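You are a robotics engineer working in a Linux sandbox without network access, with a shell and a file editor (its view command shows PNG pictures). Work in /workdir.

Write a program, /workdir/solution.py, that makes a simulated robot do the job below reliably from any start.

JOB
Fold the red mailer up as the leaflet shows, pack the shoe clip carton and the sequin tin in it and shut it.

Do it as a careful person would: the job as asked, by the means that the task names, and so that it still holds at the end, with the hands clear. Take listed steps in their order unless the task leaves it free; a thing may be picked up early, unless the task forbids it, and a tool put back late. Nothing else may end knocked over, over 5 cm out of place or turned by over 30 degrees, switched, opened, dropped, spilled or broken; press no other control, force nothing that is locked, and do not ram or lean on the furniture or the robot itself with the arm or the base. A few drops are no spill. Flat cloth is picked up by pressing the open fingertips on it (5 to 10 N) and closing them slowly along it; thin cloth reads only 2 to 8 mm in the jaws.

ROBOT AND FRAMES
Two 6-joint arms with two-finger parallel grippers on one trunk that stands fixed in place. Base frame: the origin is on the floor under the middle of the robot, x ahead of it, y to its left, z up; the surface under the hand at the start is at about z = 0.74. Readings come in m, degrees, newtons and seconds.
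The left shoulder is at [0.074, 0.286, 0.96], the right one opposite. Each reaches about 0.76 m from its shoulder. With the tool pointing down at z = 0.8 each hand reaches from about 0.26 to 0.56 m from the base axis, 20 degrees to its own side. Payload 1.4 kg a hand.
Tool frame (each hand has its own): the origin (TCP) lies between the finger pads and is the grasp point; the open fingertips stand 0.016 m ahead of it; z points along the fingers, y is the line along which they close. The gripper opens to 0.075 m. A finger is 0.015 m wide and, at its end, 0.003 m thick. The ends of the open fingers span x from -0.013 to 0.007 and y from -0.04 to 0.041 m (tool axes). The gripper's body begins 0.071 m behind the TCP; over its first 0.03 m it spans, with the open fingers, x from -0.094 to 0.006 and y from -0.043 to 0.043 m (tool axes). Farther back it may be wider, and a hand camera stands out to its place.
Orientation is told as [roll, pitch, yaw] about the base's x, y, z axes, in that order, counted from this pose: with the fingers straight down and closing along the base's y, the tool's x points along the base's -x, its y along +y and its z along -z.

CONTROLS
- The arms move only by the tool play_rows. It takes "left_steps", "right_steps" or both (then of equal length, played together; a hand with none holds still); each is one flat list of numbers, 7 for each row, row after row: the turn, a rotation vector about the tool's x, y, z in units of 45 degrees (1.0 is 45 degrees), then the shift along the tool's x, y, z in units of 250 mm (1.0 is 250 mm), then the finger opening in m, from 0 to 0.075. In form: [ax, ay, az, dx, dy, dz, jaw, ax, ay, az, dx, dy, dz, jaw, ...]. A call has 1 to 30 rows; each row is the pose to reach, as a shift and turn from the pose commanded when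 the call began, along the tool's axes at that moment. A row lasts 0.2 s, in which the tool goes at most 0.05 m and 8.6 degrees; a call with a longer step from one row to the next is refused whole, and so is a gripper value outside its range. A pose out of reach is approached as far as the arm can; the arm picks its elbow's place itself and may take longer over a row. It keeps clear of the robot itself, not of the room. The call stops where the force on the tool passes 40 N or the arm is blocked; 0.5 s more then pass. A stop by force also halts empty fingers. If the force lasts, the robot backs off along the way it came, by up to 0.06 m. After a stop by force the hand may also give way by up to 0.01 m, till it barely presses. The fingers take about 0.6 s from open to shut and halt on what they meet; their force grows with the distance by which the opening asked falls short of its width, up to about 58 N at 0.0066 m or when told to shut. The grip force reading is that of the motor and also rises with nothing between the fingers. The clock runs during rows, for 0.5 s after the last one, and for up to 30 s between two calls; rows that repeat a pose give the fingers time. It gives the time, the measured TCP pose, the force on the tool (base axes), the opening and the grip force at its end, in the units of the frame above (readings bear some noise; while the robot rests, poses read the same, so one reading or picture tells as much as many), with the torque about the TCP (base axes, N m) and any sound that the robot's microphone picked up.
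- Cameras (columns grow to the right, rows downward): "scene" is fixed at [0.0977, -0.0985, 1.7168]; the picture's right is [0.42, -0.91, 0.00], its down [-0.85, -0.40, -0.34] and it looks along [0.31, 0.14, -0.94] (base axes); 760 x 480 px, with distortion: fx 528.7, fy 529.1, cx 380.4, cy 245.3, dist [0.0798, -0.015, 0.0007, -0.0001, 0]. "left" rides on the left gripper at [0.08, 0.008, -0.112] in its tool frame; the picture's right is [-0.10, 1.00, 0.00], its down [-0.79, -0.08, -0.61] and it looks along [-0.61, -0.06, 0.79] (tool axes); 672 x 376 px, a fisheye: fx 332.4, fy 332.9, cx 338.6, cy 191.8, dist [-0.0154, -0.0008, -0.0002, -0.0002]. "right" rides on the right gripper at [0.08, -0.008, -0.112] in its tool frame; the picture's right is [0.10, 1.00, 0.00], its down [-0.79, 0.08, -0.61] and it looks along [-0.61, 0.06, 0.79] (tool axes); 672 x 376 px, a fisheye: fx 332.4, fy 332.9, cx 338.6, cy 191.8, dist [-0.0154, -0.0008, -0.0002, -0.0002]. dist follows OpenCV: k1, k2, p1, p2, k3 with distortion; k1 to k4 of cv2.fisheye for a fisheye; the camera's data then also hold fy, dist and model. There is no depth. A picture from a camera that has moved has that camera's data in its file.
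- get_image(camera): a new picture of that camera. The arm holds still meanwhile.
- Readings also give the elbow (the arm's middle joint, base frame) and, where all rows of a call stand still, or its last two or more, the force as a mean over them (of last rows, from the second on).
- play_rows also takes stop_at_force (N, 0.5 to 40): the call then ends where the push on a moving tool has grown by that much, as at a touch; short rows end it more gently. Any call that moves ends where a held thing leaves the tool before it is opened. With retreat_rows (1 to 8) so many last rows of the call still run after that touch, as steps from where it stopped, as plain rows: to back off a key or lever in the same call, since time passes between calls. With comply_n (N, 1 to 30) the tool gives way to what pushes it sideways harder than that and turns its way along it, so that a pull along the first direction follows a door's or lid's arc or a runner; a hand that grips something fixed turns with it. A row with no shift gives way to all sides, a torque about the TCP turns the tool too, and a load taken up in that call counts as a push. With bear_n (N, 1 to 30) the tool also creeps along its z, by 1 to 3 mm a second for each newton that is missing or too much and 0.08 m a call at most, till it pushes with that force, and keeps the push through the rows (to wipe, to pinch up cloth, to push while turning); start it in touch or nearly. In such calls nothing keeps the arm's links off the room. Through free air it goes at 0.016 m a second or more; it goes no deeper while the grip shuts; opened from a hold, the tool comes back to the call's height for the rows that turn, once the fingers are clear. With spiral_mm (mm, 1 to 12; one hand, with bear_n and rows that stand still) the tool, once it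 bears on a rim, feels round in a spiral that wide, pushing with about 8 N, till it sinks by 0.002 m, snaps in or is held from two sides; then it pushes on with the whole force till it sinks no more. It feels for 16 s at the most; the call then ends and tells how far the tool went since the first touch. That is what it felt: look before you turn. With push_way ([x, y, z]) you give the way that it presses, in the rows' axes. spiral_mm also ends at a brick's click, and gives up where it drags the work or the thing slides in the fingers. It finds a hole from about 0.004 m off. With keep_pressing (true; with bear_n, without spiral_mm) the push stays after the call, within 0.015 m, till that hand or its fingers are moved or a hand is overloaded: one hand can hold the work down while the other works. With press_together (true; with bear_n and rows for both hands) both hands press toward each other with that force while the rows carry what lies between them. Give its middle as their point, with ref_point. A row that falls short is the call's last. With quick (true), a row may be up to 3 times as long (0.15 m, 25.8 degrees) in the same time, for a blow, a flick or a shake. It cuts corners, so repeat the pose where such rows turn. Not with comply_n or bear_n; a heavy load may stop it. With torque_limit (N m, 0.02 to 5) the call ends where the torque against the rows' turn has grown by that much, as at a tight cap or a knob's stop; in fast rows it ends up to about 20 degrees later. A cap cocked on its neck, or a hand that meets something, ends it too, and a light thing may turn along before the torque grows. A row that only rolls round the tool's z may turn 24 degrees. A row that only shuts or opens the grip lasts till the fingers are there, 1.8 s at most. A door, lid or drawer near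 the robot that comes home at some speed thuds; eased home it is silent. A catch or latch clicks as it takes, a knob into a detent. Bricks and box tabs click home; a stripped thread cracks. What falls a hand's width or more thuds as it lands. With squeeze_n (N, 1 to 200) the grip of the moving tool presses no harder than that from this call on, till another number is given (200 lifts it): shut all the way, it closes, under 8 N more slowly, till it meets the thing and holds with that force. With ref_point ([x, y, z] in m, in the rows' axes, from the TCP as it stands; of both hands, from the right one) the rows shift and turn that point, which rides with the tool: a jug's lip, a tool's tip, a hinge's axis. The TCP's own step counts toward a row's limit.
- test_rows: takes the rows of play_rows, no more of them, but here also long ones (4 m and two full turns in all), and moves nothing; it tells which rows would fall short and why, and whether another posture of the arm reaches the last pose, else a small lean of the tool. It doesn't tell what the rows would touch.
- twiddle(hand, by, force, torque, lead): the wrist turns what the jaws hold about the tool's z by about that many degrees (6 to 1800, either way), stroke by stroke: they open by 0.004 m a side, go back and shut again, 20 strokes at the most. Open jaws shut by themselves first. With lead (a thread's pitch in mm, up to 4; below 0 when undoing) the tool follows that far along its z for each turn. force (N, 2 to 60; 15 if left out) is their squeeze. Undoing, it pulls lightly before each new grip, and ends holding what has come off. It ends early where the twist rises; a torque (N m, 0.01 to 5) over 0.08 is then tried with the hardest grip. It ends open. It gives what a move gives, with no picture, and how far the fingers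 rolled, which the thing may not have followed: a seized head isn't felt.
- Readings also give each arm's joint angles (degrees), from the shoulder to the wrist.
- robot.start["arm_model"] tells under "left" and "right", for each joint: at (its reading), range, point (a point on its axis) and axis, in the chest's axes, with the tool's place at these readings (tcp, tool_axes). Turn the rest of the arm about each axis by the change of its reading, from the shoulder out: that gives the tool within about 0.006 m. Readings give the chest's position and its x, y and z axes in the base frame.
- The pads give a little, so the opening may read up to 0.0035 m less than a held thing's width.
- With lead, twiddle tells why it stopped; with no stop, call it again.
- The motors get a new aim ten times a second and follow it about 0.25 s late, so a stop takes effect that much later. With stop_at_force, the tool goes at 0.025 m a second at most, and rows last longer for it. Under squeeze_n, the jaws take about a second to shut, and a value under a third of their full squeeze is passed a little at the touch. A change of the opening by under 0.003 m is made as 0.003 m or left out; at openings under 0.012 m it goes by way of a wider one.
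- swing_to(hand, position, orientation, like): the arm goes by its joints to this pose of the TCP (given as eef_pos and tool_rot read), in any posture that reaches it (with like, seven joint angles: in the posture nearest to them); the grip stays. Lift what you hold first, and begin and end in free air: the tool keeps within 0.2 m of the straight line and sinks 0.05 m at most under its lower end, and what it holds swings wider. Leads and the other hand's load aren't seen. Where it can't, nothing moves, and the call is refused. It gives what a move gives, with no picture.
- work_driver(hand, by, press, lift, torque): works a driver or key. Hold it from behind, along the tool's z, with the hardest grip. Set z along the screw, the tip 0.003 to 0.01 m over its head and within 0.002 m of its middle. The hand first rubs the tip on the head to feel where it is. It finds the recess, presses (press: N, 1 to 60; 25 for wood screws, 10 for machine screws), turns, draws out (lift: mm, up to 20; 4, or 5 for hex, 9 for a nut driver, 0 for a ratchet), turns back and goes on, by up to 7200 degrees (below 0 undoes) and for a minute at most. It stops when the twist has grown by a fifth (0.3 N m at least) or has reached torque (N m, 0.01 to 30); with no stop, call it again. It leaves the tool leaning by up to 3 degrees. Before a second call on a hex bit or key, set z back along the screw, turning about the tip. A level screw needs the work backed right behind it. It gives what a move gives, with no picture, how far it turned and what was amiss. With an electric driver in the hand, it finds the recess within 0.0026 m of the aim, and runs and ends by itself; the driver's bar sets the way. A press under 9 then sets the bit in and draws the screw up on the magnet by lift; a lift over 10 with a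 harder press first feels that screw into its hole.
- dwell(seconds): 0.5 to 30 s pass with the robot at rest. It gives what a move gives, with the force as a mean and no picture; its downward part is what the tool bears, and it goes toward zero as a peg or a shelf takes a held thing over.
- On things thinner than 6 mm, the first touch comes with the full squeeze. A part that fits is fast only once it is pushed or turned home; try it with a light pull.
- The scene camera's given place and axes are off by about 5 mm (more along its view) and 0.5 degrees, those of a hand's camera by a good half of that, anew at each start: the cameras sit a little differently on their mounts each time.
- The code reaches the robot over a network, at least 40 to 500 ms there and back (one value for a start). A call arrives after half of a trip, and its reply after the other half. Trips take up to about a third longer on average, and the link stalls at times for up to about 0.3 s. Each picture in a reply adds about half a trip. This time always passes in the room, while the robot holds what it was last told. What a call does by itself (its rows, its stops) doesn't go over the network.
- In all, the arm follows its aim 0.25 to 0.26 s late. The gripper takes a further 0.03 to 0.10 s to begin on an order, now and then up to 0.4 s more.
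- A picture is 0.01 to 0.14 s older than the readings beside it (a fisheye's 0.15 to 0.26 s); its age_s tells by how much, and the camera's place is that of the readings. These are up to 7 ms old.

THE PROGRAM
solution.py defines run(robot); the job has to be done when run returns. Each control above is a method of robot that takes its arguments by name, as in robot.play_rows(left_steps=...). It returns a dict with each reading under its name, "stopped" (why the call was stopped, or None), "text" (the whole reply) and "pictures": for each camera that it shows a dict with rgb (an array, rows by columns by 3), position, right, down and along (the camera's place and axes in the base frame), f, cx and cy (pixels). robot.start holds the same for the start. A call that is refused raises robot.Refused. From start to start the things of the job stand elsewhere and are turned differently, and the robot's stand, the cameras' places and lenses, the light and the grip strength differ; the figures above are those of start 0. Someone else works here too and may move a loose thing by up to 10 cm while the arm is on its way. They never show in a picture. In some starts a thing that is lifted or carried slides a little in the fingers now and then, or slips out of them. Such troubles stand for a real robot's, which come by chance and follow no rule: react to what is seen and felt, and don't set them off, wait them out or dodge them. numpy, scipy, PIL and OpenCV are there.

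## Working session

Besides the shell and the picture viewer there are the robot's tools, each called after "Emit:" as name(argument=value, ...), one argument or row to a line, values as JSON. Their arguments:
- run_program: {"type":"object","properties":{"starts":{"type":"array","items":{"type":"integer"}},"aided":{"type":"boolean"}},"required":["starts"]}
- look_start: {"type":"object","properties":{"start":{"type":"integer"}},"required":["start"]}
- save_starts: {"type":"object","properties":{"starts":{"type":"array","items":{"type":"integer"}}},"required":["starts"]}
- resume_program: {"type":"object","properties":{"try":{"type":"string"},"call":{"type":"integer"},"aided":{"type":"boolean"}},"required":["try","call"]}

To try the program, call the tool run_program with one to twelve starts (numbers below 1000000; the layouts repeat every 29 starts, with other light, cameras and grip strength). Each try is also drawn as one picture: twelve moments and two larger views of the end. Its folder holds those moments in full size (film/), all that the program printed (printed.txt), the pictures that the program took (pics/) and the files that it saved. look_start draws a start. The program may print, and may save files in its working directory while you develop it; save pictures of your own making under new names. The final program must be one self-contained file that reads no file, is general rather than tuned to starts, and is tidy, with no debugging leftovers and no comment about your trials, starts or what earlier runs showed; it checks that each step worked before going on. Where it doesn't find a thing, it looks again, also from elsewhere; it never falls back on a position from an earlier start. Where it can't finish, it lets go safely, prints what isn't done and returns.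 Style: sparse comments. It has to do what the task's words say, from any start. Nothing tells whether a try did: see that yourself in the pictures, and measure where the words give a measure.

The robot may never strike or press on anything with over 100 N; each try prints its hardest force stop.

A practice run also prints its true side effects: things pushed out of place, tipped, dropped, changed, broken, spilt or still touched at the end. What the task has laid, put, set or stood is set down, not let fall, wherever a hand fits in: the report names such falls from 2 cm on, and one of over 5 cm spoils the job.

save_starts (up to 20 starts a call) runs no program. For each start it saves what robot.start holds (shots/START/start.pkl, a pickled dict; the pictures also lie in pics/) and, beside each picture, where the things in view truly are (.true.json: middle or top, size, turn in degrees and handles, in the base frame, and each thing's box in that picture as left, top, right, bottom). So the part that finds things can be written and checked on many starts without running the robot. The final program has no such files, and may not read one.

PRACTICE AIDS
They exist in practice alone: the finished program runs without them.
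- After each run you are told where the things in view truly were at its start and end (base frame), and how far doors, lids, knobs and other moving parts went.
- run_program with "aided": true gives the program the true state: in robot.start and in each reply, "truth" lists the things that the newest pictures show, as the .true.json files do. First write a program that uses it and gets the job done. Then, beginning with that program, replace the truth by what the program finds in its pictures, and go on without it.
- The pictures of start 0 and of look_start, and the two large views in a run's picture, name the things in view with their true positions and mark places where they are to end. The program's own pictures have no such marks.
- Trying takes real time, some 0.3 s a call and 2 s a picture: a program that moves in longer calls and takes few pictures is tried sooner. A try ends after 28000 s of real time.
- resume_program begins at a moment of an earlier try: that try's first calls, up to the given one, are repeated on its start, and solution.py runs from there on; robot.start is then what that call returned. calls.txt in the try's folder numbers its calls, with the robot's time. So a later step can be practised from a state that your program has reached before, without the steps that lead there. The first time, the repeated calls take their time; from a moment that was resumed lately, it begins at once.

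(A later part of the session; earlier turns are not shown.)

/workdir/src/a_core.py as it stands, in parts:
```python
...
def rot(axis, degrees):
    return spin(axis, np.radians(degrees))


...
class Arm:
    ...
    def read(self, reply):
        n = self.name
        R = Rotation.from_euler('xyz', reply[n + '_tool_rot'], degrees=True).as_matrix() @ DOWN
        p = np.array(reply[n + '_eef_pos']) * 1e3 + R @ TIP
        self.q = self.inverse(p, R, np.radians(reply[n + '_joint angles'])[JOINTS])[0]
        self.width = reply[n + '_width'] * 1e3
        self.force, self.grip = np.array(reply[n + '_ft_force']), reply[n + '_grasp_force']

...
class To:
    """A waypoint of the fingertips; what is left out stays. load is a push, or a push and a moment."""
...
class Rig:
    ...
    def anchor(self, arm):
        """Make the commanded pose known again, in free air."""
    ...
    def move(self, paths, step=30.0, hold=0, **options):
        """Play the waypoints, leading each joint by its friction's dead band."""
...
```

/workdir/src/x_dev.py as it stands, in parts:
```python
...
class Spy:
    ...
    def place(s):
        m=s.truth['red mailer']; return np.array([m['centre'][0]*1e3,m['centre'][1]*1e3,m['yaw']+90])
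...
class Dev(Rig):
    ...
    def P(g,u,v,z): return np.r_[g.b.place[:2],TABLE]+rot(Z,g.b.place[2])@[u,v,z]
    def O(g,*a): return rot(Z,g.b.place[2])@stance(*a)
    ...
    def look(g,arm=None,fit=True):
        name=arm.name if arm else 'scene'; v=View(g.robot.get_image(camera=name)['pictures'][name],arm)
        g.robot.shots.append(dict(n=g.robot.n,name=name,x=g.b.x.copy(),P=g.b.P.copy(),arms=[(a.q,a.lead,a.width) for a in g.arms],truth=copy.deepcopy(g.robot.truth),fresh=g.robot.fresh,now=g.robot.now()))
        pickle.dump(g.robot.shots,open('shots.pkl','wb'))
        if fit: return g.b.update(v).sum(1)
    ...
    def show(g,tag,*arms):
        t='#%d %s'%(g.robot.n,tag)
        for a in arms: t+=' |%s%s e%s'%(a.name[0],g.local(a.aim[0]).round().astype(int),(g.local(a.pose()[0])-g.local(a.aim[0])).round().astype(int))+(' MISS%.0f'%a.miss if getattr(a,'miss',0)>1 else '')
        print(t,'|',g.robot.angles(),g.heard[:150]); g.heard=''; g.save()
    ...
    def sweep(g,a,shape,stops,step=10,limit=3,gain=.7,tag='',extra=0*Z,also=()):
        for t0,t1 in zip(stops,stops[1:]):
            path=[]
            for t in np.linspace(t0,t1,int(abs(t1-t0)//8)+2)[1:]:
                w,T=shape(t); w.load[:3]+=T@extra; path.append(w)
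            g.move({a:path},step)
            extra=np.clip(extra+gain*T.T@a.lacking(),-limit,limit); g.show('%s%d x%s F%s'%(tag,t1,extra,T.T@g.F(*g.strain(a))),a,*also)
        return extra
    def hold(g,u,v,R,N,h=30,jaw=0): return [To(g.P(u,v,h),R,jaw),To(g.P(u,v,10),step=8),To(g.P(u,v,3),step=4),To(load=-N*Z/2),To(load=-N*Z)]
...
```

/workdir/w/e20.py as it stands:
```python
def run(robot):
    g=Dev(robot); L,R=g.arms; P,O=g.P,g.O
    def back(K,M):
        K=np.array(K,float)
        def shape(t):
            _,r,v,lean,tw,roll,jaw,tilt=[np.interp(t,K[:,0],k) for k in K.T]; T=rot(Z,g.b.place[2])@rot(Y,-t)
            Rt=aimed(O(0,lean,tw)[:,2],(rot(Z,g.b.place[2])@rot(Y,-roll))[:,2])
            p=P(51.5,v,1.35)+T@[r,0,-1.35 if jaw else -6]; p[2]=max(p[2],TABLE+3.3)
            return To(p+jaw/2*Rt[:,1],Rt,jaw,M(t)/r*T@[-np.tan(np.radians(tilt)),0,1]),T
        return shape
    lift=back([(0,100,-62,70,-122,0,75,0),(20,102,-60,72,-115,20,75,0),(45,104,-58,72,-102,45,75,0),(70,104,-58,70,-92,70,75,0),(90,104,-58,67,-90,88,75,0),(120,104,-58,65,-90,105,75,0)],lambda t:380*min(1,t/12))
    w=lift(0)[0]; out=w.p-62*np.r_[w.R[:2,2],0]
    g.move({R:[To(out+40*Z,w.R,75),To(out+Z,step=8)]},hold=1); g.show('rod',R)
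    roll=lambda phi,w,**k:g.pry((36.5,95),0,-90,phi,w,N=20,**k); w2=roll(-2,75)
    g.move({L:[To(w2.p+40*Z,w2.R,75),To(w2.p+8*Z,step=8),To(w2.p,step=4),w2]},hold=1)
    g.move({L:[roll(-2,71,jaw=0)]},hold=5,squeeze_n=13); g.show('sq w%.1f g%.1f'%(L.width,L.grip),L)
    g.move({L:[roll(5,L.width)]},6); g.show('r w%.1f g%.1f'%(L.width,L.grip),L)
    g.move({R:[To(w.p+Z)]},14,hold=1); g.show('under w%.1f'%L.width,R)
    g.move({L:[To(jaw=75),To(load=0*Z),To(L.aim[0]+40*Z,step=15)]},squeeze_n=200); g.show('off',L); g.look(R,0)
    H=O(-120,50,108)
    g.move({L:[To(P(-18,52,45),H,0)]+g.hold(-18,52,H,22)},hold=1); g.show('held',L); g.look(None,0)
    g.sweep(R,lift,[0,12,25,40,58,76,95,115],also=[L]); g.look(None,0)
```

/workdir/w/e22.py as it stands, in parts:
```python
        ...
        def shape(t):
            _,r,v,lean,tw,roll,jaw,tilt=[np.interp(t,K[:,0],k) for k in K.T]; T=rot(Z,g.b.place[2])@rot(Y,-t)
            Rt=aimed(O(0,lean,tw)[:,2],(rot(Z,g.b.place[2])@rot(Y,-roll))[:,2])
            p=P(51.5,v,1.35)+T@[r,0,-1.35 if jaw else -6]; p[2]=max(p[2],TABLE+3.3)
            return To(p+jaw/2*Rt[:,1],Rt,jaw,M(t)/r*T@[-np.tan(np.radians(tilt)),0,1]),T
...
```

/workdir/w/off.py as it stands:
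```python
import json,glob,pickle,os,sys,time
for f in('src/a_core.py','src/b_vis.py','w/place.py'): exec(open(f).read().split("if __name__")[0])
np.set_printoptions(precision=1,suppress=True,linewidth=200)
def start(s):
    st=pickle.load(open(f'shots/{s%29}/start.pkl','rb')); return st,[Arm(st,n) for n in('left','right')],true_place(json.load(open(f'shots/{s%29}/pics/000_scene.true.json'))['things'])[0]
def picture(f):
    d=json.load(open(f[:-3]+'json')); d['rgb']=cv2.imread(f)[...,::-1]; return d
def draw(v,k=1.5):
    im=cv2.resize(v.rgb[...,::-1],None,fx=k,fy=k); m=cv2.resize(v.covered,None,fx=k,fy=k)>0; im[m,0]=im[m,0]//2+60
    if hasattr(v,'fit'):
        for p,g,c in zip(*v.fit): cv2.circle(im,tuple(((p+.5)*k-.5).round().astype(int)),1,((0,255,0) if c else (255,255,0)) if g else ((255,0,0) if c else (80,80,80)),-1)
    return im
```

Emit:
resume_program(
  try="runs/029_start9",
  call=38,
  aided=true,
)

```text
start 9: the program ran to its end; ended at 108 s after 14 calls; force stops 0; side effects: none; picture: runs/030_start9/film.png
truly, at the start (base frame, m): red mailer middle [0.381, 0.036, 0.741], turned -85.0 degrees; shoe clip carton middle [0.395, -0.337, 0.748], turned -159.0 degrees; red mailer inside top [0.385, 0.037, 0.743], turned -85.0 degrees; sequin tin middle [0.462, 0.338, 0.748], turned -87.0 degrees; red mailer right front ear middle [0.311, -0.078, 0.741], turned to -0.0 degrees (shut 90.0, open 0.0); red mailer right outer wall middle [0.391, -0.081, 0.741], turned to -0.0 degrees (shut 90.0, open 0.0); red mailer right wall top middle [0.394, -0.114, 0.741], turned to -0.0 degrees (shut 90.0, open 0.0); red mailer front wall middle [0.301, 0.029, 0.741], turned to 0.0 degrees (shut 90.0, open 0.0); red mailer right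 inner wall middle [0.397, -0.146, 0.741], turned to -0.0 degrees (shut 90.0, open 0.0); red mailer right back ear middle [0.47, -0.064, 0.741], turned to 0.0 degrees (shut 90.0, open 0.0); red mailer left front ear middle [0.293, 0.137, 0.741], turned to -0.0 degrees (shut 90.0, open 0.0); red mailer left outer wall middle [0.371, 0.154, 0.741], turned to -0.0 degrees (shut 90.0, open 0.0); red mailer left wall top middle [0.368, 0.187, 0.741], turned to -0.0 degrees (shut 90.0, open 0.0); red mailer left inner wall middle [0.365, 0.219, 0.741], turned to -0.0 degrees (shut 90.0, open 0.0); red mailer back wall middle [0.462, 0.043, 0.741], turned to -0.0 degrees (shut 90.0, open 0.0); red mailer left back ear middle [0.451, 0.15, 0.741], turned to 0.0 degrees (shut 90.0, open 0.0)
truly, at the end (base frame, m): red mailer middle [0.336, 0.019, 0.742], turned -101.0 degrees; shoe clip carton middle [0.395, -0.337, 0.748], turned -159.0 degrees; red mailer inside top [0.34, 0.019, 0.743], turned -101.0 degrees; sequin tin middle [0.462, 0.338, 0.748], turned -87.0 degrees; red mailer right lid wing middle [0.408, -0.095, 0.843], turned to 5.6 degrees (shut 90.0, open 0.0); red mailer right back ear middle [0.376, -0.098, 0.767], turned to 0.5 degrees (shut 90.0, open 0.0); red mailer left inner wall middle [0.372, 0.199, 0.741], turned to 0.7 degrees (shut 90.0, open 0.0); red mailer left wall top middle [0.366, 0.167, 0.742], turned to -0.7 degrees (shut 90.0, open 0.0); red mailer left lid wing middle [0.448, 0.098, 0.842], turned to -1.1 degrees (shut 90.0, open 0.0); red mailer left outer wall middle [0.359, 0.135, 0.742], turned to -0.0 degrees (shut 90.0, open 0.0); red mailer left back ear middle [0.419, 0.113, 0.767], turned to -1.4 degrees (shut 90.0, open 0.0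); red mailer right inner wall middle [0.301, -0.16, 0.742], turned to 0.1 degrees (shut 90.0, open 0.0); red mailer right wall top middle [0.307, -0.129, 0.742], turned to 0.3 degrees (shut 90.0, open 0.0); red mailer right outer wall middle [0.313, -0.096, 0.742], turned to 0.0 degrees (shut 90.0, open 0.0); red mailer left front ear middle [0.279, 0.14, 0.742], turned to 1.4 degrees (shut 90.0, open 0.0); red mailer lid middle [0.429, 0.001, 0.842], turned to -0.8 degrees (shut 90.0, open 0.0)
truly, parts that move: red mailer right front ear turns from 90 (shut) to 0 (open) degrees: -0 at the start, -0 to -0 on the way, 0 at the end; red mailer right outer wall turns from 90 (shut) to 0 (open) degrees: -0 at the start, -1.6 to 0.3 on the way, 0 at the end; red mailer right wall top turns from 90 (shut) to 0 (open) degrees: -0 at the start, -0 to 0.3 on the way, 0.3 at the end; red mailer front wall turns from 90 (shut) to 0 (open) degrees: 0 at the start, 0 to 0.5 on the way, 0.5 at the end; red mailer right inner wall turns from 90 (shut) to 0 (open) degrees: -0 at the start, -0 to 0.1 on the way, 0.1 at the end; red mailer right back ear turns from 90 (shut) to 0 (open) degrees: 0 at the start, 0 to 0.9 on the way, 0.5 at the end; red mailer left front ear turns from 90 (shut) to 0 (open) degrees: -0 at the start, -0 to 3.2 on the way, 1.4 at the end; red mailer left outer wall turns from 90 (shut) to 0 (open) degrees: -0 at the start, -0.1 to 3.9 on the way, -0 at the end
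#39 held f[ 2.3  1.6 21.1] |r[ 110 -136   86] e[-2  0 -2] |l[  0 155   3] e[-6  3 -2] | ba~60 rw=6 box(386 24 4) 
#40 in f[ 1.5 -0.1 22. ] |r[131 -60  54] e[-3 -1 -3] | ba=50 lfe=2 lo=3 rw=6 box(386 25 4) z12 t6 
#41 70 x[0.7 0.3 0.1] F[-0.  -0.   1.8] |r[ 91 -49  88] e[-1 -2 -6] |l[  0 155   3] e[-6  3 -2] | ba=67 lo=2 lt=4 li=3 rw=7 box(386 26 4) z23 t10 
#42 95 x[1.3 0.2 1.8] F[0.1 0.6 5.1] |r[ 50 -45  97] e[10 -3 -3] |l[  0 155   3] e[-6  3 -2] | ba=86 li=-4 lo=3 lt=5 li=4 lw=-4 rw=6 box(383 26 4) z28 t12 
#43 115 x[2.5 1.6 1.6] F[1.6 2.5 5.1] |r[ 18 -45  90] e[  3  -9 -12] |l[  0 155   3] e[-9  3 -2] | ba=88 li=-6 lo=3 lt=4 li=3 lw=-11 rw=6 box(355 20 -6) z21 t9 
#44 132 x[3.  1.6 0.1] F[2.9 1.9 3. ] |r[ -7 -45  77] e[ -3  -5 -13] |l[  0 155   3] e[-11   2  -2] | ba=96 ro=-2 rw=6 box(336 19 -11) z2 t1 
#45 148 x[ 1.9  1.2 -1.2] F[0.5 1.5 2.1] |r[-25 -45  58] e[-13   0  -3] |l[  0 155   3] e[-11   2  -2] | ba=125 rw=6 box(336 19 -11) 
#46 162 x[1.  1.3 0.6] F[-0.1  1.4  4.4] |r[-37 -45  37] e[-2  5 12] |l[  0 155   3] e[-11   2  -2] | ba=130 li=-4 lw=-5 rw=6 box(336 19 -11) 
[-0.6  1.1 22.6]
#48 rest |r[ 83 -47  91] e[-2 -1  0] | ba=67 rw=6 box(336 19 -11) 
#49 out |r[   0 -190  130] e[-1  0 -1] |l[  0 190 130] e[-3  0 -1] | ba~67 rw=6 box(336 19 -11) 
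#52 end | ba~67 rw=6 box(336 19 -11)
```

```bash
cd /workdir; cat > w/e24.py <<'E'
def run(robot):
    g=Dev(robot); L,R=g.arms; P,O=g.P,g.O
    g.b.place[:]+=[-2,2,1]
    def slack(shape,t):
        w=shape(t)[0]; w.load*=0; return w
    def push(t):
        T=rot(Z,g.b.place[2])@rot(Y,-t); tilt=np.interp(t,[90,118,135,160],[0,42,30,15])
        return To(P(51.5,np.interp(t,[40,80],[-60,-45]),1.35)+T@[95,0,-7],O(np.interp(t,[40,90],[-15,8]),np.interp(t,[70,160],[68,52]),np.interp(t,[40,90],[-105,-82])),0,270*np.clip((t-52)/54,0,1)/95*T@[-np.tan(np.radians(tilt)),0,1]),T
    w=slack(push,38); H=O(-110,50,122)
    g.move({L:g.hold(-24,56,H,13,h=50),R:[To(R.aim[0]-[0,25,0],jaw=0),To(w.p-85*w.R[:,2],w.R)]},hold=1); g.show('held f%s'%L.force,R,L)
    g.move({R:[w]},16); g.show('in f%s'%L.force,R)
    x=g.sweep(R,push,[38,70,95,110,120],limit=1.5,also=[L])
    g.move({L:[To(load=-4*Z)]},hold=1); g.show('light',R,L)
    g.move({L:[To(load=0*Z),To(L.aim[0]+[0,3,8],step=8)]},hold=1); g.show('up',R,L)
    g.move({L:[To(P(-30,200,60),O(-60,45,105))]},hold=1); g.show('away',R,L)
    g.sweep(R,push,[120,135,150,163],limit=1.5,extra=x*[0,1,1]); g.look(None,0)
    g.move({R:[slack(push,t) for t in(150,135,120,105,90,75)]},16); g.show('rest',R)
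    g.move({R:[To(R.aim[0]-100*R.aim[1][:,2]),To(P(0,-190,130),O(0,35,-100),75)],L:[To(P(0,190,130),O(0,35,100),75)]},hold=1); g.show('out',R,L); g.look(None,0); g.look(L,0); g.look(R,0); g.show('end')
E
./mk w/e24.py 029 38
```

```text
(no output)
```

Emit:
resume_program(
  try="runs/029_start9",
  call=38,
  aided=true,
)

```text
start 9: the program ran to its end; ended at 117 s after 18 calls; force stops 0; side effects: none; picture: runs/031_start9/film.png
truly, at the start (base frame, m): red mailer middle [0.381, 0.036, 0.741], turned -85.0 degrees; shoe clip carton middle [0.395, -0.337, 0.748], turned -159.0 degrees; red mailer inside top [0.385, 0.037, 0.743], turned -85.0 degrees; sequin tin middle [0.462, 0.338, 0.748], turned -87.0 degrees; red mailer right front ear middle [0.311, -0.078, 0.741], turned to -0.0 degrees (shut 90.0, open 0.0); red mailer right outer wall middle [0.391, -0.081, 0.741], turned to -0.0 degrees (shut 90.0, open 0.0); red mailer right wall top middle [0.394, -0.114, 0.741], turned to -0.0 degrees (shut 90.0, open 0.0); red mailer front wall middle [0.301, 0.029, 0.741], turned to 0.0 degrees (shut 90.0, open 0.0); red mailer right inner wall middle [0.397, -0.146, 0.741], turned to -0.0 degrees (shut 90.0, open 0.0); red mailer right back ear middle [0.47, -0.064, 0.741], turned to 0.0 degrees (shut 90.0, open 0.0); red mailer left front ear middle [0.293, 0.137, 0.741], turned to -0.0 degrees (shut 90.0, open 0.0); red mailer left outer wall middle [0.371, 0.154, 0.741], turned to -0.0 degrees (shut 90.0, open 0.0); red mailer left wall top middle [0.368, 0.187, 0.741], turned to -0.0 degrees (shut 90.0, open 0.0); red mailer left inner wall middle [0.365, 0.219, 0.741], turned to -0.0 degrees (shut 90.0, open 0.0); red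 mailer back wall middle [0.462, 0.043, 0.741], turned to -0.0 degrees (shut 90.0, open 0.0); red mailer left back ear middle [0.451, 0.15, 0.741], turned to 0.0 degrees (shut 90.0, open 0.0)
truly, at the end (base frame, m): red mailer middle [0.298, 0.045, 0.741], turned -114.0 degrees; shoe clip carton middle [0.395, -0.337, 0.748], turned -159.0 degrees; red mailer inside top [0.301, 0.043, 0.743], turned -114.0 degrees; sequin tin middle [0.462, 0.338, 0.748], turned -87.0 degrees; red mailer right lid wing middle [0.339, -0.081, 0.844], turned to 5.5 degrees (shut 90.0, open 0.0); red mailer left inner wall middle [0.372, 0.212, 0.742], turned to 0.2 degrees (shut 90.0, open 0.0); red mailer left lid wing middle [0.421, 0.098, 0.843], turned to -1.1 degrees (shut 90.0, open 0.0); red mailer left wall top middle [0.359, 0.183, 0.742], turned to 0.5 degrees (shut 90.0, open 0.0); red mailer left back ear middle [0.398, 0.118, 0.768], turned to 0.1 degrees (shut 90.0, open 0.0); red mailer left outer wall middle [0.346, 0.153, 0.742], turned to 0.0 degrees (shut 90.0, open 0.0); red mailer right back ear middle [0.31, -0.078, 0.768], turned to 0.7 degrees (shut 90.0, open 0.0); red mailer tuck flap middle [0.406, -0.003, 0.914], turned to -1.1 degrees (shut 90.0, open 0.0); red mailer left front ear middle [0.269, 0.176, 0.742], turned to 1.1 degrees (shut 90.0, open 0.0); red mailer lid middle [0.381, 0.008, 0.843], turned to 0.4 degrees (shut 90.0, open 0.0); red mailer right wall top middle [0.237, -0.093, 0.742], turned to 0.1 degrees (shut 90.0, open 0.0); red mailer right inner wall middle [0.224, -0.122, 0.742], turned to -0.0 degrees (shut 90.0, open 0.0)
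truly, parts that move: red mailer right front ear turns from 90 (shut) to 0 (open) degrees: -0 at the start, -0 to -0 on the way, -0 at the end; red mailer right outer wall turns from 90 (shut) to 0 (open) degrees: -0 at the start, -0 to 0.3 on the way, 0 at the end; red mailer right wall top turns from 90 (shut) to 0 (open) degrees: -0 at the start, -0 to 0.2 on the way, 0.1 at the end; red mailer front wall turns from 90 (shut) to 0 (open) degrees: 0 at the start, 0 to 0.5 on the way, 0.5 at the end; red mailer right inner wall turns from 90 (shut) to 0 (open) degrees: -0 at the start, -0 to -0 on the way, -0 at the end; red mailer right back ear turns from 90 (shut) to 0 (open) degrees: 0 at the start, 0 to 0.9 on the way, 0.7 at the end; red mailer left front ear turns from 90 (shut) to 0 (open) degrees: -0 at the start, -0 to 2.2 on the way, 1.1 at the end; red mailer left outer wall turns from 90 (shut) to 0 (open) degrees: -0 at the start, -0 to 2.7 on the way, 0 at the end
#39 held f[-0.7  0.4 14.4] |r[ 110 -136   86] e[-2 -1 -2] |l[-24  56   3] e[-4 -1 -4] | ba=51 rw=6 box(386 24 4) 
#40 in f[-1.9  1.  16.8] |r[131 -60  54] e[ 0 -7 -5] | ba=54 rw=7 box(395 30 11) 
#41 70 x[1.5 1.5 1.2] F[1.6 3.4 2.3] |r[ 91 -49  88] e[  5 -14 -20] |l[-24  56   3] e[-1  1 -3] | ba=81 lfe=2 lo=3 rw=8 box(397 32 13) z4 t2 
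#42 95 x[1.5 0.  0.5] F[ 1.1 -0.4  2.8] |r[ 50 -45  97] e[-5  5 -1] |l[-24  56   3] e[-2  2 -4] | ba=108 li=3 rw=6 box(395 31 12) 
#43 110 x[ 1.5 -0.2 -1.3] F[-0.2 -0.   1.4] |r[ 26 -45  93] e[-11   0  -8] |l[-24  56   3] e[-2  2 -4] | ba=126 li=3 rw=6 box(395 31 11) 
#44 120 x[ 1.5 -0.2 -1.3] F[-0.1 -0.5  2.3] |r[ 10 -45  87] e[ 2 -1 -3] |l[-24  56   3] e[-2  2 -4] | ba=128 li=3 lw=-5 rw=6 box(395 31 11) 
#45 light |r[ 10 -45  87] e[ 2 -1 -3] |l[-24  56   3] e[2 1 1] | ba=128 li=3 lw=-5 rw=6 box(395 31 11) 
#46 up |r[ 10 -45  87] e[ 1 -2 -6] |l[-24  59  11] e[-1  0  1] | ba=75 rw=6 box(329 33 -12) 
#47 away |r[ 10 -45  87] e[ 0 -2 -6] |l[-30 200  60] e[ 1  2 -1] | ba=75 rw=6 box(328 33 -12) 
#48 135 x[ 1.5 -0.3 -1.5] F[-0.1  0.3  0.1] |r[-11 -45  73] e[  0  -5 -15] | ba=73 rw=6 box(316 37 -17) 
#49 150 x[ 1.5 -0.  -1.5] F[-0.3  1.   0.5] |r[-27 -45  55] e[-6 -4 -8] | ba=72 rw=6 box(303 42 -21) 
#50 163 x[ 0.9 -0.2 -1.5] F[-0.2  0.1  0. ] |r[-37 -45  36] e[-9 -3 -7] | ba=70 rw=6 box(298 45 -24) 
#52 rest |r[ 83 -47  91] e[-2 -1  0] | ba=69 rw=6 box(298 45 -24) 
#53 out |r[   0 -190  130] e[-1  1  0] |l[  0 190 130] e[-2  0 -2] | ba~69 rw=6 box(298 45 -24) 
#56 end | ba~69 rw=6 box(298 45 -24)
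```

```bash
cd /workdir; cat > w/e25.py <<'E'
def run(robot):
    g=Dev(robot); L,R=g.arms; P,O=g.P,g.O
    for s in(0,0,0),(-90,38,90),(60,38,60),(-90,58,90),(90,45,-90):
        a=L if s[2]>=0 else R
        H=O(*s)
        g.move({a:g.hold(20,a.side*30,H,16,h=40,jaw=75)},hold=1); t='%s f%.1f:'%(s,a.force[2])
        for sq in 3,5,7,9,11,14:
            g.move({a:[To(jaw=0)]},hold=3,squeeze_n=sq); t+=' %d>%.1f/%.1f'%(sq,a.width,a.grip)
            if a.width<45: break
        print(t,g.heard[:80]); g.heard=''
        g.move({a:[To(load=0*Z),To(a.aim[0]+40*Z),To(P(20,a.side*150,80),O(0,20,a.side*90),75)]},hold=1,squeeze_n=200)
        if a.adrift: g.anchor(a)
E
./mk w/e25.py 026 21
```

```text
(no output)
```

Emit:
resume_program(
  try="runs/026_start9",
  call=21,
)

```text
start 9: the program ran to its end; ended at 127 s after 27 calls; force stops 0; side effects: none; picture: runs/032_start9/film.png
truly, at the start (base frame, m): red mailer middle [0.381, 0.036, 0.741], turned -85.0 degrees; shoe clip carton middle [0.395, -0.337, 0.748], turned -159.0 degrees; red mailer inside top [0.385, 0.037, 0.743], turned -85.0 degrees; sequin tin middle [0.462, 0.338, 0.748], turned -87.0 degrees; red mailer right front ear middle [0.311, -0.078, 0.741], turned to -0.0 degrees (shut 90.0, open 0.0); red mailer right outer wall middle [0.391, -0.081, 0.741], turned to -0.0 degrees (shut 90.0, open 0.0); red mailer right wall top middle [0.394, -0.114, 0.741], turned to -0.0 degrees (shut 90.0, open 0.0); red mailer front wall middle [0.301, 0.029, 0.741], turned to 0.0 degrees (shut 90.0, open 0.0); red mailer right inner wall middle [0.397, -0.146, 0.741], turned to -0.0 degrees (shut 90.0, open 0.0); red mailer right back ear middle [0.47, -0.064, 0.741], turned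 to 0.0 degrees (shut 90.0, open 0.0); red mailer left front ear middle [0.293, 0.137, 0.741], turned to -0.0 degrees (shut 90.0, open 0.0); red mailer left outer wall middle [0.371, 0.154, 0.741], turned to -0.0 degrees (shut 90.0, open 0.0); red mailer left wall top middle [0.368, 0.187, 0.741], turned to -0.0 degrees (shut 90.0, open 0.0); red mailer left inner wall middle [0.365, 0.219, 0.741], turned to -0.0 degrees (shut 90.0, open 0.0); red mailer back wall middle [0.462, 0.043, 0.741], turned to -0.0 degrees (shut 90.0, open 0.0); red mailer left back ear middle [0.451, 0.15, 0.741], turned to 0.0 degrees (shut 90.0, open 0.0)
truly, at the end (base frame, m): red mailer middle [0.386, 0.026, 0.742], turned -87.0 degrees; shoe clip carton middle [0.395, -0.337, 0.748], turned -159.0 degrees; red mailer inside top [0.39, 0.026, 0.743], turned -87.0 degrees; sequin tin middle [0.462, 0.338, 0.748], turned -87.0 degrees; red mailer right wall top middle [0.393, -0.125, 0.742], turned to 0.1 degrees (shut 90.0, open 0.0); red mailer right inner wall middle [0.395, -0.157, 0.742], turned to -0.0 degrees (shut 90.0, open 0.0); red mailer left wall top middle [0.378, 0.176, 0.742], turned to -0.0 degrees (shut 90.0, open 0.0); red mailer left inner wall middle [0.376, 0.208, 0.742], turned to -0.0 degrees (shut 90.0, open 0.0); red mailer left outer wall middle [0.38, 0.143, 0.742], turned to 0.0 degrees (shut 90.0, open 0.0); red mailer right outer wall middle [0.392, -0.092, 0.742], turned to 0.1 degrees (shut 90.0, open 0.0); red mailer left back ear middle [0.46, 0.137, 0.742], turned to 0.0 degrees (shut 90.0, open 0.0); red mailer right back ear middle [0.47, -0.078, 0.742], turned to 0.1 degrees (shut 90.0, open 0.0); red mailer left front ear middle [0.301, 0.129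, 0.742], turned to 0.0 degrees (shut 90.0, open 0.0); red mailer right front ear middle [0.312, -0.086, 0.742], turned to 0.1 degrees (shut 90.0, open 0.0); red mailer left lid wing middle [0.541, 0.132, 0.742], turned to 0.1 degrees (shut 90.0, open 0.0); red mailer right lid wing middle [0.551, -0.065, 0.742], turned to 0.0 degrees (shut 90.0, open 0.0)
truly, parts that move: red mailer right front ear turns from 90 (shut) to 0 (open) degrees: -0 at the start, -0 to 0.1 on the way, 0.1 at the end; red mailer right outer wall turns from 90 (shut) to 0 (open) degrees: -0 at the start, -0 to 0.2 on the way, 0.1 at the end; red mailer right wall top turns from 90 (shut) to 0 (open) degrees: -0 at the start, -0 to 0.2 on the way, 0.1 at the end; red mailer front wall turns from 90 (shut) to 0 (open) degrees: 0 at the start, 0 to 0.1 on the way, 0.1 at the end; red mailer right inner wall turns from 90 (shut) to 0 (open) degrees: -0 at the start, -0 to -0 on the way, -0 at the end; red mailer right back ear turns from 90 (shut) to 0 (open) degrees: 0 at the start, 0 to 0.1 on the way, 0.1 at the end; red mailer left front ear turns from 90 (shut) to 0 (open) degrees: -0 at the start, -0 to -0 on the way, 0 at the end; red mailer left outer wall turns from 90 (shut) to 0 (open) degrees: -0 at the start, -0 to 0.5 on the way, 0 at the end
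(0, 0, 0) f19.7: 3>72.8/4.9 5>72.8/4.7 7>72.8/4.2 9>70.1/7.0 11>70.1/6.7 14>57.3/3.2 
(-90, 38, 90) f19.4: 3>71.6/2.4 5>68.5/3.9 7>58.0/6.9 9>42.5/4.1 
(60, 38, 60) f17.9: 3>71.0/3.6 5>67.6/3.1 7>52.1/3.3 9>33.8/4.0 
(-90, 58, 90) f26.0: 3>0.0/0.1 
(90, 45, -90) f23.6: 3>57.0/0.1 5>32.9/0.1
```

```bash
cd /workdir; python - <<'E'
s=open('w/e20.py').read()
i=s.index("    H=O(-120")
s=s[:i].replace("(120,104,-58,65,-90,105,75,0)],lambda t:380*min(1,t/12))","(130,104,-55,62,-90,110,75,10)],lambda t:np.interp(t,[0,12,30,70],[0,380,380,270]))").replace("g.look(R,0)","")+'''    H=O(-110,50,120)
    g.move({L:[To(P(-24,56,45),H,0)]+g.hold(-24,56,H,16)},hold=1); g.show('held',L)
    g.sweep(R,lift,[0,15,35,60,85,105,122],limit=1.5,also=[L])
    def slack(shape,t):
        w=shape(t)[0]; w.load*=0; return w
    g.move({R:[slack(lift,t) for t in(108,92,76,56)]},16); g.show('rest',R)
    g.move({R:[To(R.aim[0]-85*R.aim[1][:,2])]})
    def push(t):
        T=rot(Z,g.b.place[2])@rot(Y,-t); tilt=np.interp(t,[80,120,160],[0,20,12])
        return To(P(51.5,np.interp(t,[42,70],[-60,-35]),1.35)+T@[100,0,-7],O(np.interp(t,[42,90],[-12,8]),np.interp(t,[70,160],[68,52]),np.interp(t,[42,90],[-102,-82])),0,260*np.clip((t-64)/58,0,1)/100*T@[-np.tan(np.radians(tilt)),0,1]),T
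    w=slack(push,42); H=O(-90,38,90)
    g.move({R:[To(R.aim[0]-[0,20,0],jaw=0),To(w.p-85*w.R[:,2],w.R)],L:[To(load=0*Z),To(L.aim[0]+[0,0,12],step=10),To(P(0,190,50),H,75)]+g.hold(0,190,H,18,jaw=75)},hold=1); g.show('out',R,L)
    g.move({R:[w]},16); g.show('in f%s'%L.force,R)
    g.sweep(R,push,[42,75,100,120,135,150,162],limit=1.2,also=[L]); g.look(None,0); print(L.force)
    g.move({R:[slack(push,t) for t in(150,135,120,105,90,75)]},16); g.show('rest',R)
    g.move({R:[To(R.aim[0]-110*R.aim[1][:,2]),To(P(0,-190,130),O(0,35,-100),75)],L:[To(load=0*Z),To(L.aim[0]+12*Z,step=10),To(P(0,190,130),O(0,35,100),75)]},hold=1); g.show('out',R,L); g.look(None,0); g.look(L,0); g.look(R,0); g.show('end')
'''
open('w/e26.py','w').write(s)
E
./mk w/e26.py 026 21
```

```text
(no output)
```

Emit:
resume_program(
  try="runs/026_start9",
  call=21,
  aided=true,
)

```text
start 9: the program ran to its end; ended at 108 s after 29 calls; force stops 0; side effects: none; picture: runs/033_start9/film.png
truly, at the start (base frame, m): red mailer middle [0.381, 0.036, 0.741], turned -85.0 degrees; shoe clip carton middle [0.395, -0.337, 0.748], turned -159.0 degrees; red mailer inside top [0.385, 0.037, 0.743], turned -85.0 degrees; sequin tin middle [0.462, 0.338, 0.748], turned -87.0 degrees; red mailer right front ear middle [0.311, -0.078, 0.741], turned to -0.0 degrees (shut 90.0, open 0.0); red mailer right outer wall middle [0.391, -0.081, 0.741], turned to -0.0 degrees (shut 90.0, open 0.0); red mailer right wall top middle [0.394, -0.114, 0.741], turned to -0.0 degrees (shut 90.0, open 0.0); red mailer front wall middle [0.301, 0.029, 0.741], turned to 0.0 degrees (shut 90.0, open 0.0); red mailer right inner wall middle [0.397, -0.146, 0.741], turned to -0.0 degrees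 (shut 90.0, open 0.0); red mailer right back ear middle [0.47, -0.064, 0.741], turned to 0.0 degrees (shut 90.0, open 0.0); red mailer left front ear middle [0.293, 0.137, 0.741], turned to -0.0 degrees (shut 90.0, open 0.0); red mailer left outer wall middle [0.371, 0.154, 0.741], turned to -0.0 degrees (shut 90.0, open 0.0); red mailer left wall top middle [0.368, 0.187, 0.741], turned to -0.0 degrees (shut 90.0, open 0.0); red mailer left inner wall middle [0.365, 0.219, 0.741], turned to -0.0 degrees (shut 90.0, open 0.0); red mailer back wall middle [0.462, 0.043, 0.741], turned to -0.0 degrees (shut 90.0, open 0.0); red mailer left back ear middle [0.451, 0.15, 0.741], turned to 0.0 degrees (shut 90.0, open 0.0)
truly, at the end (base frame, m): red mailer middle [0.388, 0.022, 0.742], turned -87.0 degrees; shoe clip carton middle [0.395, -0.337, 0.748], turned -159.0 degrees; red mailer inside top [0.392, 0.022, 0.743], turned -87.0 degrees; sequin tin middle [0.462, 0.338, 0.748], turned -87.0 degrees; red mailer left lid wing middle [0.435, 0.123, 0.849], turned to 0.8 degrees (shut 90.0, open 0.0); red mailer right lid wing middle [0.445, -0.073, 0.849], turned to 3.1 degrees (shut 90.0, open 0.0); red mailer left inner wall middle [0.377, 0.205, 0.741], turned to 0.3 degrees (shut 90.0, open 0.0); red mailer right inner wall middle [0.398, -0.16, 0.742], turned to 0.6 degrees (shut 90.0, open 0.0); red mailer left wall top middle [0.379, 0.173, 0.742], turned to -0.3 degrees (shut 90.0, open 0.0); red mailer right wall top middle [0.396, -0.128, 0.742], turned to 0.7 degrees (shut 90.0, open 0.0); red mailer left back ear middle [0.438, 0.133, 0.769], turned to -1.2 degrees (shut 90.0, open 0.0); red mailer right back ear middle [0.45, -0.082, 0.769], turned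 to -1.2 degrees (shut 90.0, open 0.0); red mailer left outer wall middle [0.381, 0.14, 0.742], turned to 0.0 degrees (shut 90.0, open 0.0); red mailer right outer wall middle [0.394, -0.096, 0.742], turned to 0.1 degrees (shut 90.0, open 0.0); red mailer left front ear middle [0.302, 0.125, 0.742], turned to 1.4 degrees (shut 90.0, open 0.0); red mailer right front ear middle [0.314, -0.089, 0.742], turned to 0.0 degrees (shut 90.0, open 0.0)
truly, parts that move: red mailer right front ear turns from 90 (shut) to 0 (open) degrees: -0 at the start, -0 to -0 on the way, 0 at the end; red mailer right outer wall turns from 90 (shut) to 0 (open) degrees: -0 at the start, -0.6 to 0.5 on the way, 0.1 at the end; red mailer right wall top turns from 90 (shut) to 0 (open) degrees: -0 at the start, -0 to 0.7 on the way, 0.7 at the end; red mailer front wall turns from 90 (shut) to 0 (open) degrees: 0 at the start, 0 to 0.6 on the way, 0.6 at the end; red mailer right inner wall turns from 90 (shut) to 0 (open) degrees: -0 at the start, -0 to 0.6 on the way, 0.6 at the end; red mailer right back ear turns from 90 (shut) to 0 (open) degrees: 0 at the start, -10.2 to 0 on the way, -1.2 at the end; red mailer left front ear turns from 90 (shut) to 0 (open) degrees: -0 at the start, -0 to 2.9 on the way, 1.4 at the end; red mailer left outer wall turns from 90 (shut) to 0 (open) degrees: -0 at the start, -0.1 to 3.5 on the way, 0 at the end
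 e[-2  0 -2] |  box(388 22 3) 
#24 sq w70.4 g9.2 |l[72 95  1] e[-2 -1 -5] |  box(388 22 3) 
#25 r w69.8 g13.6 |l[72 95  6] e[-2 -1 -4] | ba=10 lbe=4 box(388 22 3) 
#26 under w69.4 |r[158 -51  40] e[-2 -1 -2] | ba=10 lfe=2 lbe=4 lo=2 box(388 22 3) z3 t2 
#27 off |l[72 95 46] e[ 0  2 -3] | lfe=2 lo=2 box(387 22 3) z8 t3 
#28 held |l[-24  56   3] e[-5 -3 -4] | ba=10 rw=8 box(388 23 3) 
#29 15 x[0.7 0.2 0.5] F[0.4 0.1 3. ] |r[147 -46  61] e[-6 -1 -9] |l[-24  56   3] e[-4 -3 -4] | ba=16 lfe=2 lo=2 rw=13 box(388 22 3) z3 t2 
#30 35 x[ 1.5 -0.2  1. ] F[0.9 0.3 2.9] |r[118 -43  88] e[-6  1 -8] |l[-24  56   3] e[-4 -3 -4] | ba=34 lfe=3 lo=4 rw=18 box(389 22 4) z5 t3 
#31 60 x[1.5 0.3 0.4] F[-0.1  0.7  2.5] |r[ 72 -49 107] e[-3  0  0] |l[-24  56   3] e[-5 -2 -5] | ba=62 li=5 rw=10 box(388 22 3) 
#32 85 x[ 1.1  0.3 -0.5] F[0.2 0.9 1.5] |r[ 25 -56 108] e[-6  2  2] |l[-24  56   3] e[-5 -2 -5] | ba=87 li=5 rw=6 box(388 22 3) 
#33 105 x[ 1.1 -0.  -1. ] F[0.3 0.5 1.2] |r[-11 -58  99] e[-5  1 -1] |l[-24  56   3] e[-5 -2 -5] | ba=107 li=5 rw=6 box(388 22 3) 
#34 122 x[ 0.8  0.2 -1.2] F[-0.2  0.7  1.6] |r[-39 -60  82] e[-3  0 -1] |l[-24  56   3] e[-5 -2 -5] | ba=122 li=5 rw=6 box(388 22 3) 
#35 rest |r[ 80 -48 105] e[-3 -1 -3] | ba=62 rw=6 box(388 22 3) 
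#37 out |r[ 114 -137   95] e[-2  1  0] |l[  0 190   3] e[-5  3 -1] | ba~58 rw=6 box(387 22 3) 
#38 in f[ 0.8  1.5 21.5] |r[130 -60  63] e[-1 -4  2] | ba=60 rw=6 box(388 22 3) z2 t1 
#39 75 x[-1.   1.2  0.1] F[-2.7  3.   1.6] |r[ 84 -35  96] e[ 7 -9  5] |l[  0 190   3] e[-5  3 -1] | ba=71 lo=3 lt=4 rw=12 box(388 23 3) z17 t8 
#40 100 x[ 0.4  0.1 -0.5] F[-0.1 -0.3  1.5] |r[ 41 -35 101] e[ -4   1 -10] |l[  0 190   3] e[-5  3 -1] | ba=104 rw=3 box(388 22 3) 
#41 120 x[ 1.2 -0.1 -1.2] F[-0.1  0.1  1.3] |r[  8 -35  91] e[-4 -2 -8] |l[  0 190   3] e[-5  3 -1] | ba=124 li=3 rw=3 box(388 22 3) 
#42 135 x[ 1.2 -0.1 -1.2] F[0.  0.4 1.3] |r[-14 -35  77] e[-2 -1 -2] |l[  0 190   3] e[-5  3 -1] | ba=135 li=5 rw=3 box(388 22 3) 
#43 150 x[1.1 1.1 0.3] F[0.8 1.2 4. ] |r[-32 -35  57] e[ 6 -1  6] |l[  0 190   3] e[-5  3 -1] | ba=139 li=13 lbe=-4 rbe=-4 rw=3 box(388 22 3) 
#44 162 x[0.8 0.1 0.2] F[ 0.7 -0.7  3.2] |r[-41 -35  39] e[-2  4  3] |l[  0 190   3] e[-5  3 -1] | ba=141 li=39 lbe=-9 rbe=-9 rw=3 box(387 22 3) 
[-0.5  1.4 22.7]
#46 rest |r[ 84 -35  96] e[ 2 -2 10] | ba=81 li=18 rw=3 box(387 22 3) 
#47 out |r[   0 -190  130] e[-2 -2 -1] |l[  0 190 130] e[-1  0 -2] | ba~81 li~18 rw=3 box(388 22 3) 
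#50 end | ba~81 li~18 rw=3 box(388 22 3)
```

```bash
cd /workdir; ls; ls w src runs; cat mk; wc -l src/* w/e26.py w/des.py w/off.py
```

```text
__pycache__
mk
old
pics
runs
shots
solution.py
src
start0
w
runs:
003_start0
004_start9
005_start27
005_start9
006_start27
007_start27
008_start27
009_start27
010_start27
011_start9
012_start3
012_start9
013_start27
014_start9
015_start27
015_start9
016_start9
017_start9
018_start9
019_start9
020_start9
021_start9
022_start9
023_start9
024_start9
025_start9
026_start9
027_start9
028_start9
029_start9
030_start9
031_start9
032_start9
033_start9

src:
a_core.py
b_vis.py
x_dev.py

w:
a.py
an10.py
an11.py
an12.py
an13.py
an14.py
an15.py
an16.py
an17.py
an2.py
an3.py
an4.py
an5.py
an6.py
an7.py
an8.py
an9.py
body.npy
caps.npy
coll.pkl
d1.py
d2.py
d3.py
d4.py
d5.py
d6.py
des.py
e1.py
e10.py
e11.py
e12.py
e13.py
e14.py
e15.py
e16.py
e17.py
e18.py
e19.py
e2.py
e20.py
e21.py
e22.py
e23.py
e24.py
e25.py
e26.py
e3.py
e4.py
e5.py
e6.py
e7.py
e8.py
e9.py
geo.py
kin.py
leaf0.png
lib0.py
m0.png
m1.png
m2.png
m3.png
o.png
off.py
place.py
poses.pkl
rect.png
setup.py
v.png
vis0.py
cat src/a_core.py src/b_vis.py src/x_dev.py $1 > solution.py
[ -n "$2" ] && echo "STATE='$(base64 -w0 runs/$2_*/state_$3.pkl)'" >> solution.py
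python -m py_compile solution.py
  284 src/a_core.py
  315 src/b_vis.py
   96 src/x_dev.py
   35 w/e26.py
   59 w/des.py
   12 w/off.py
  801 total
```

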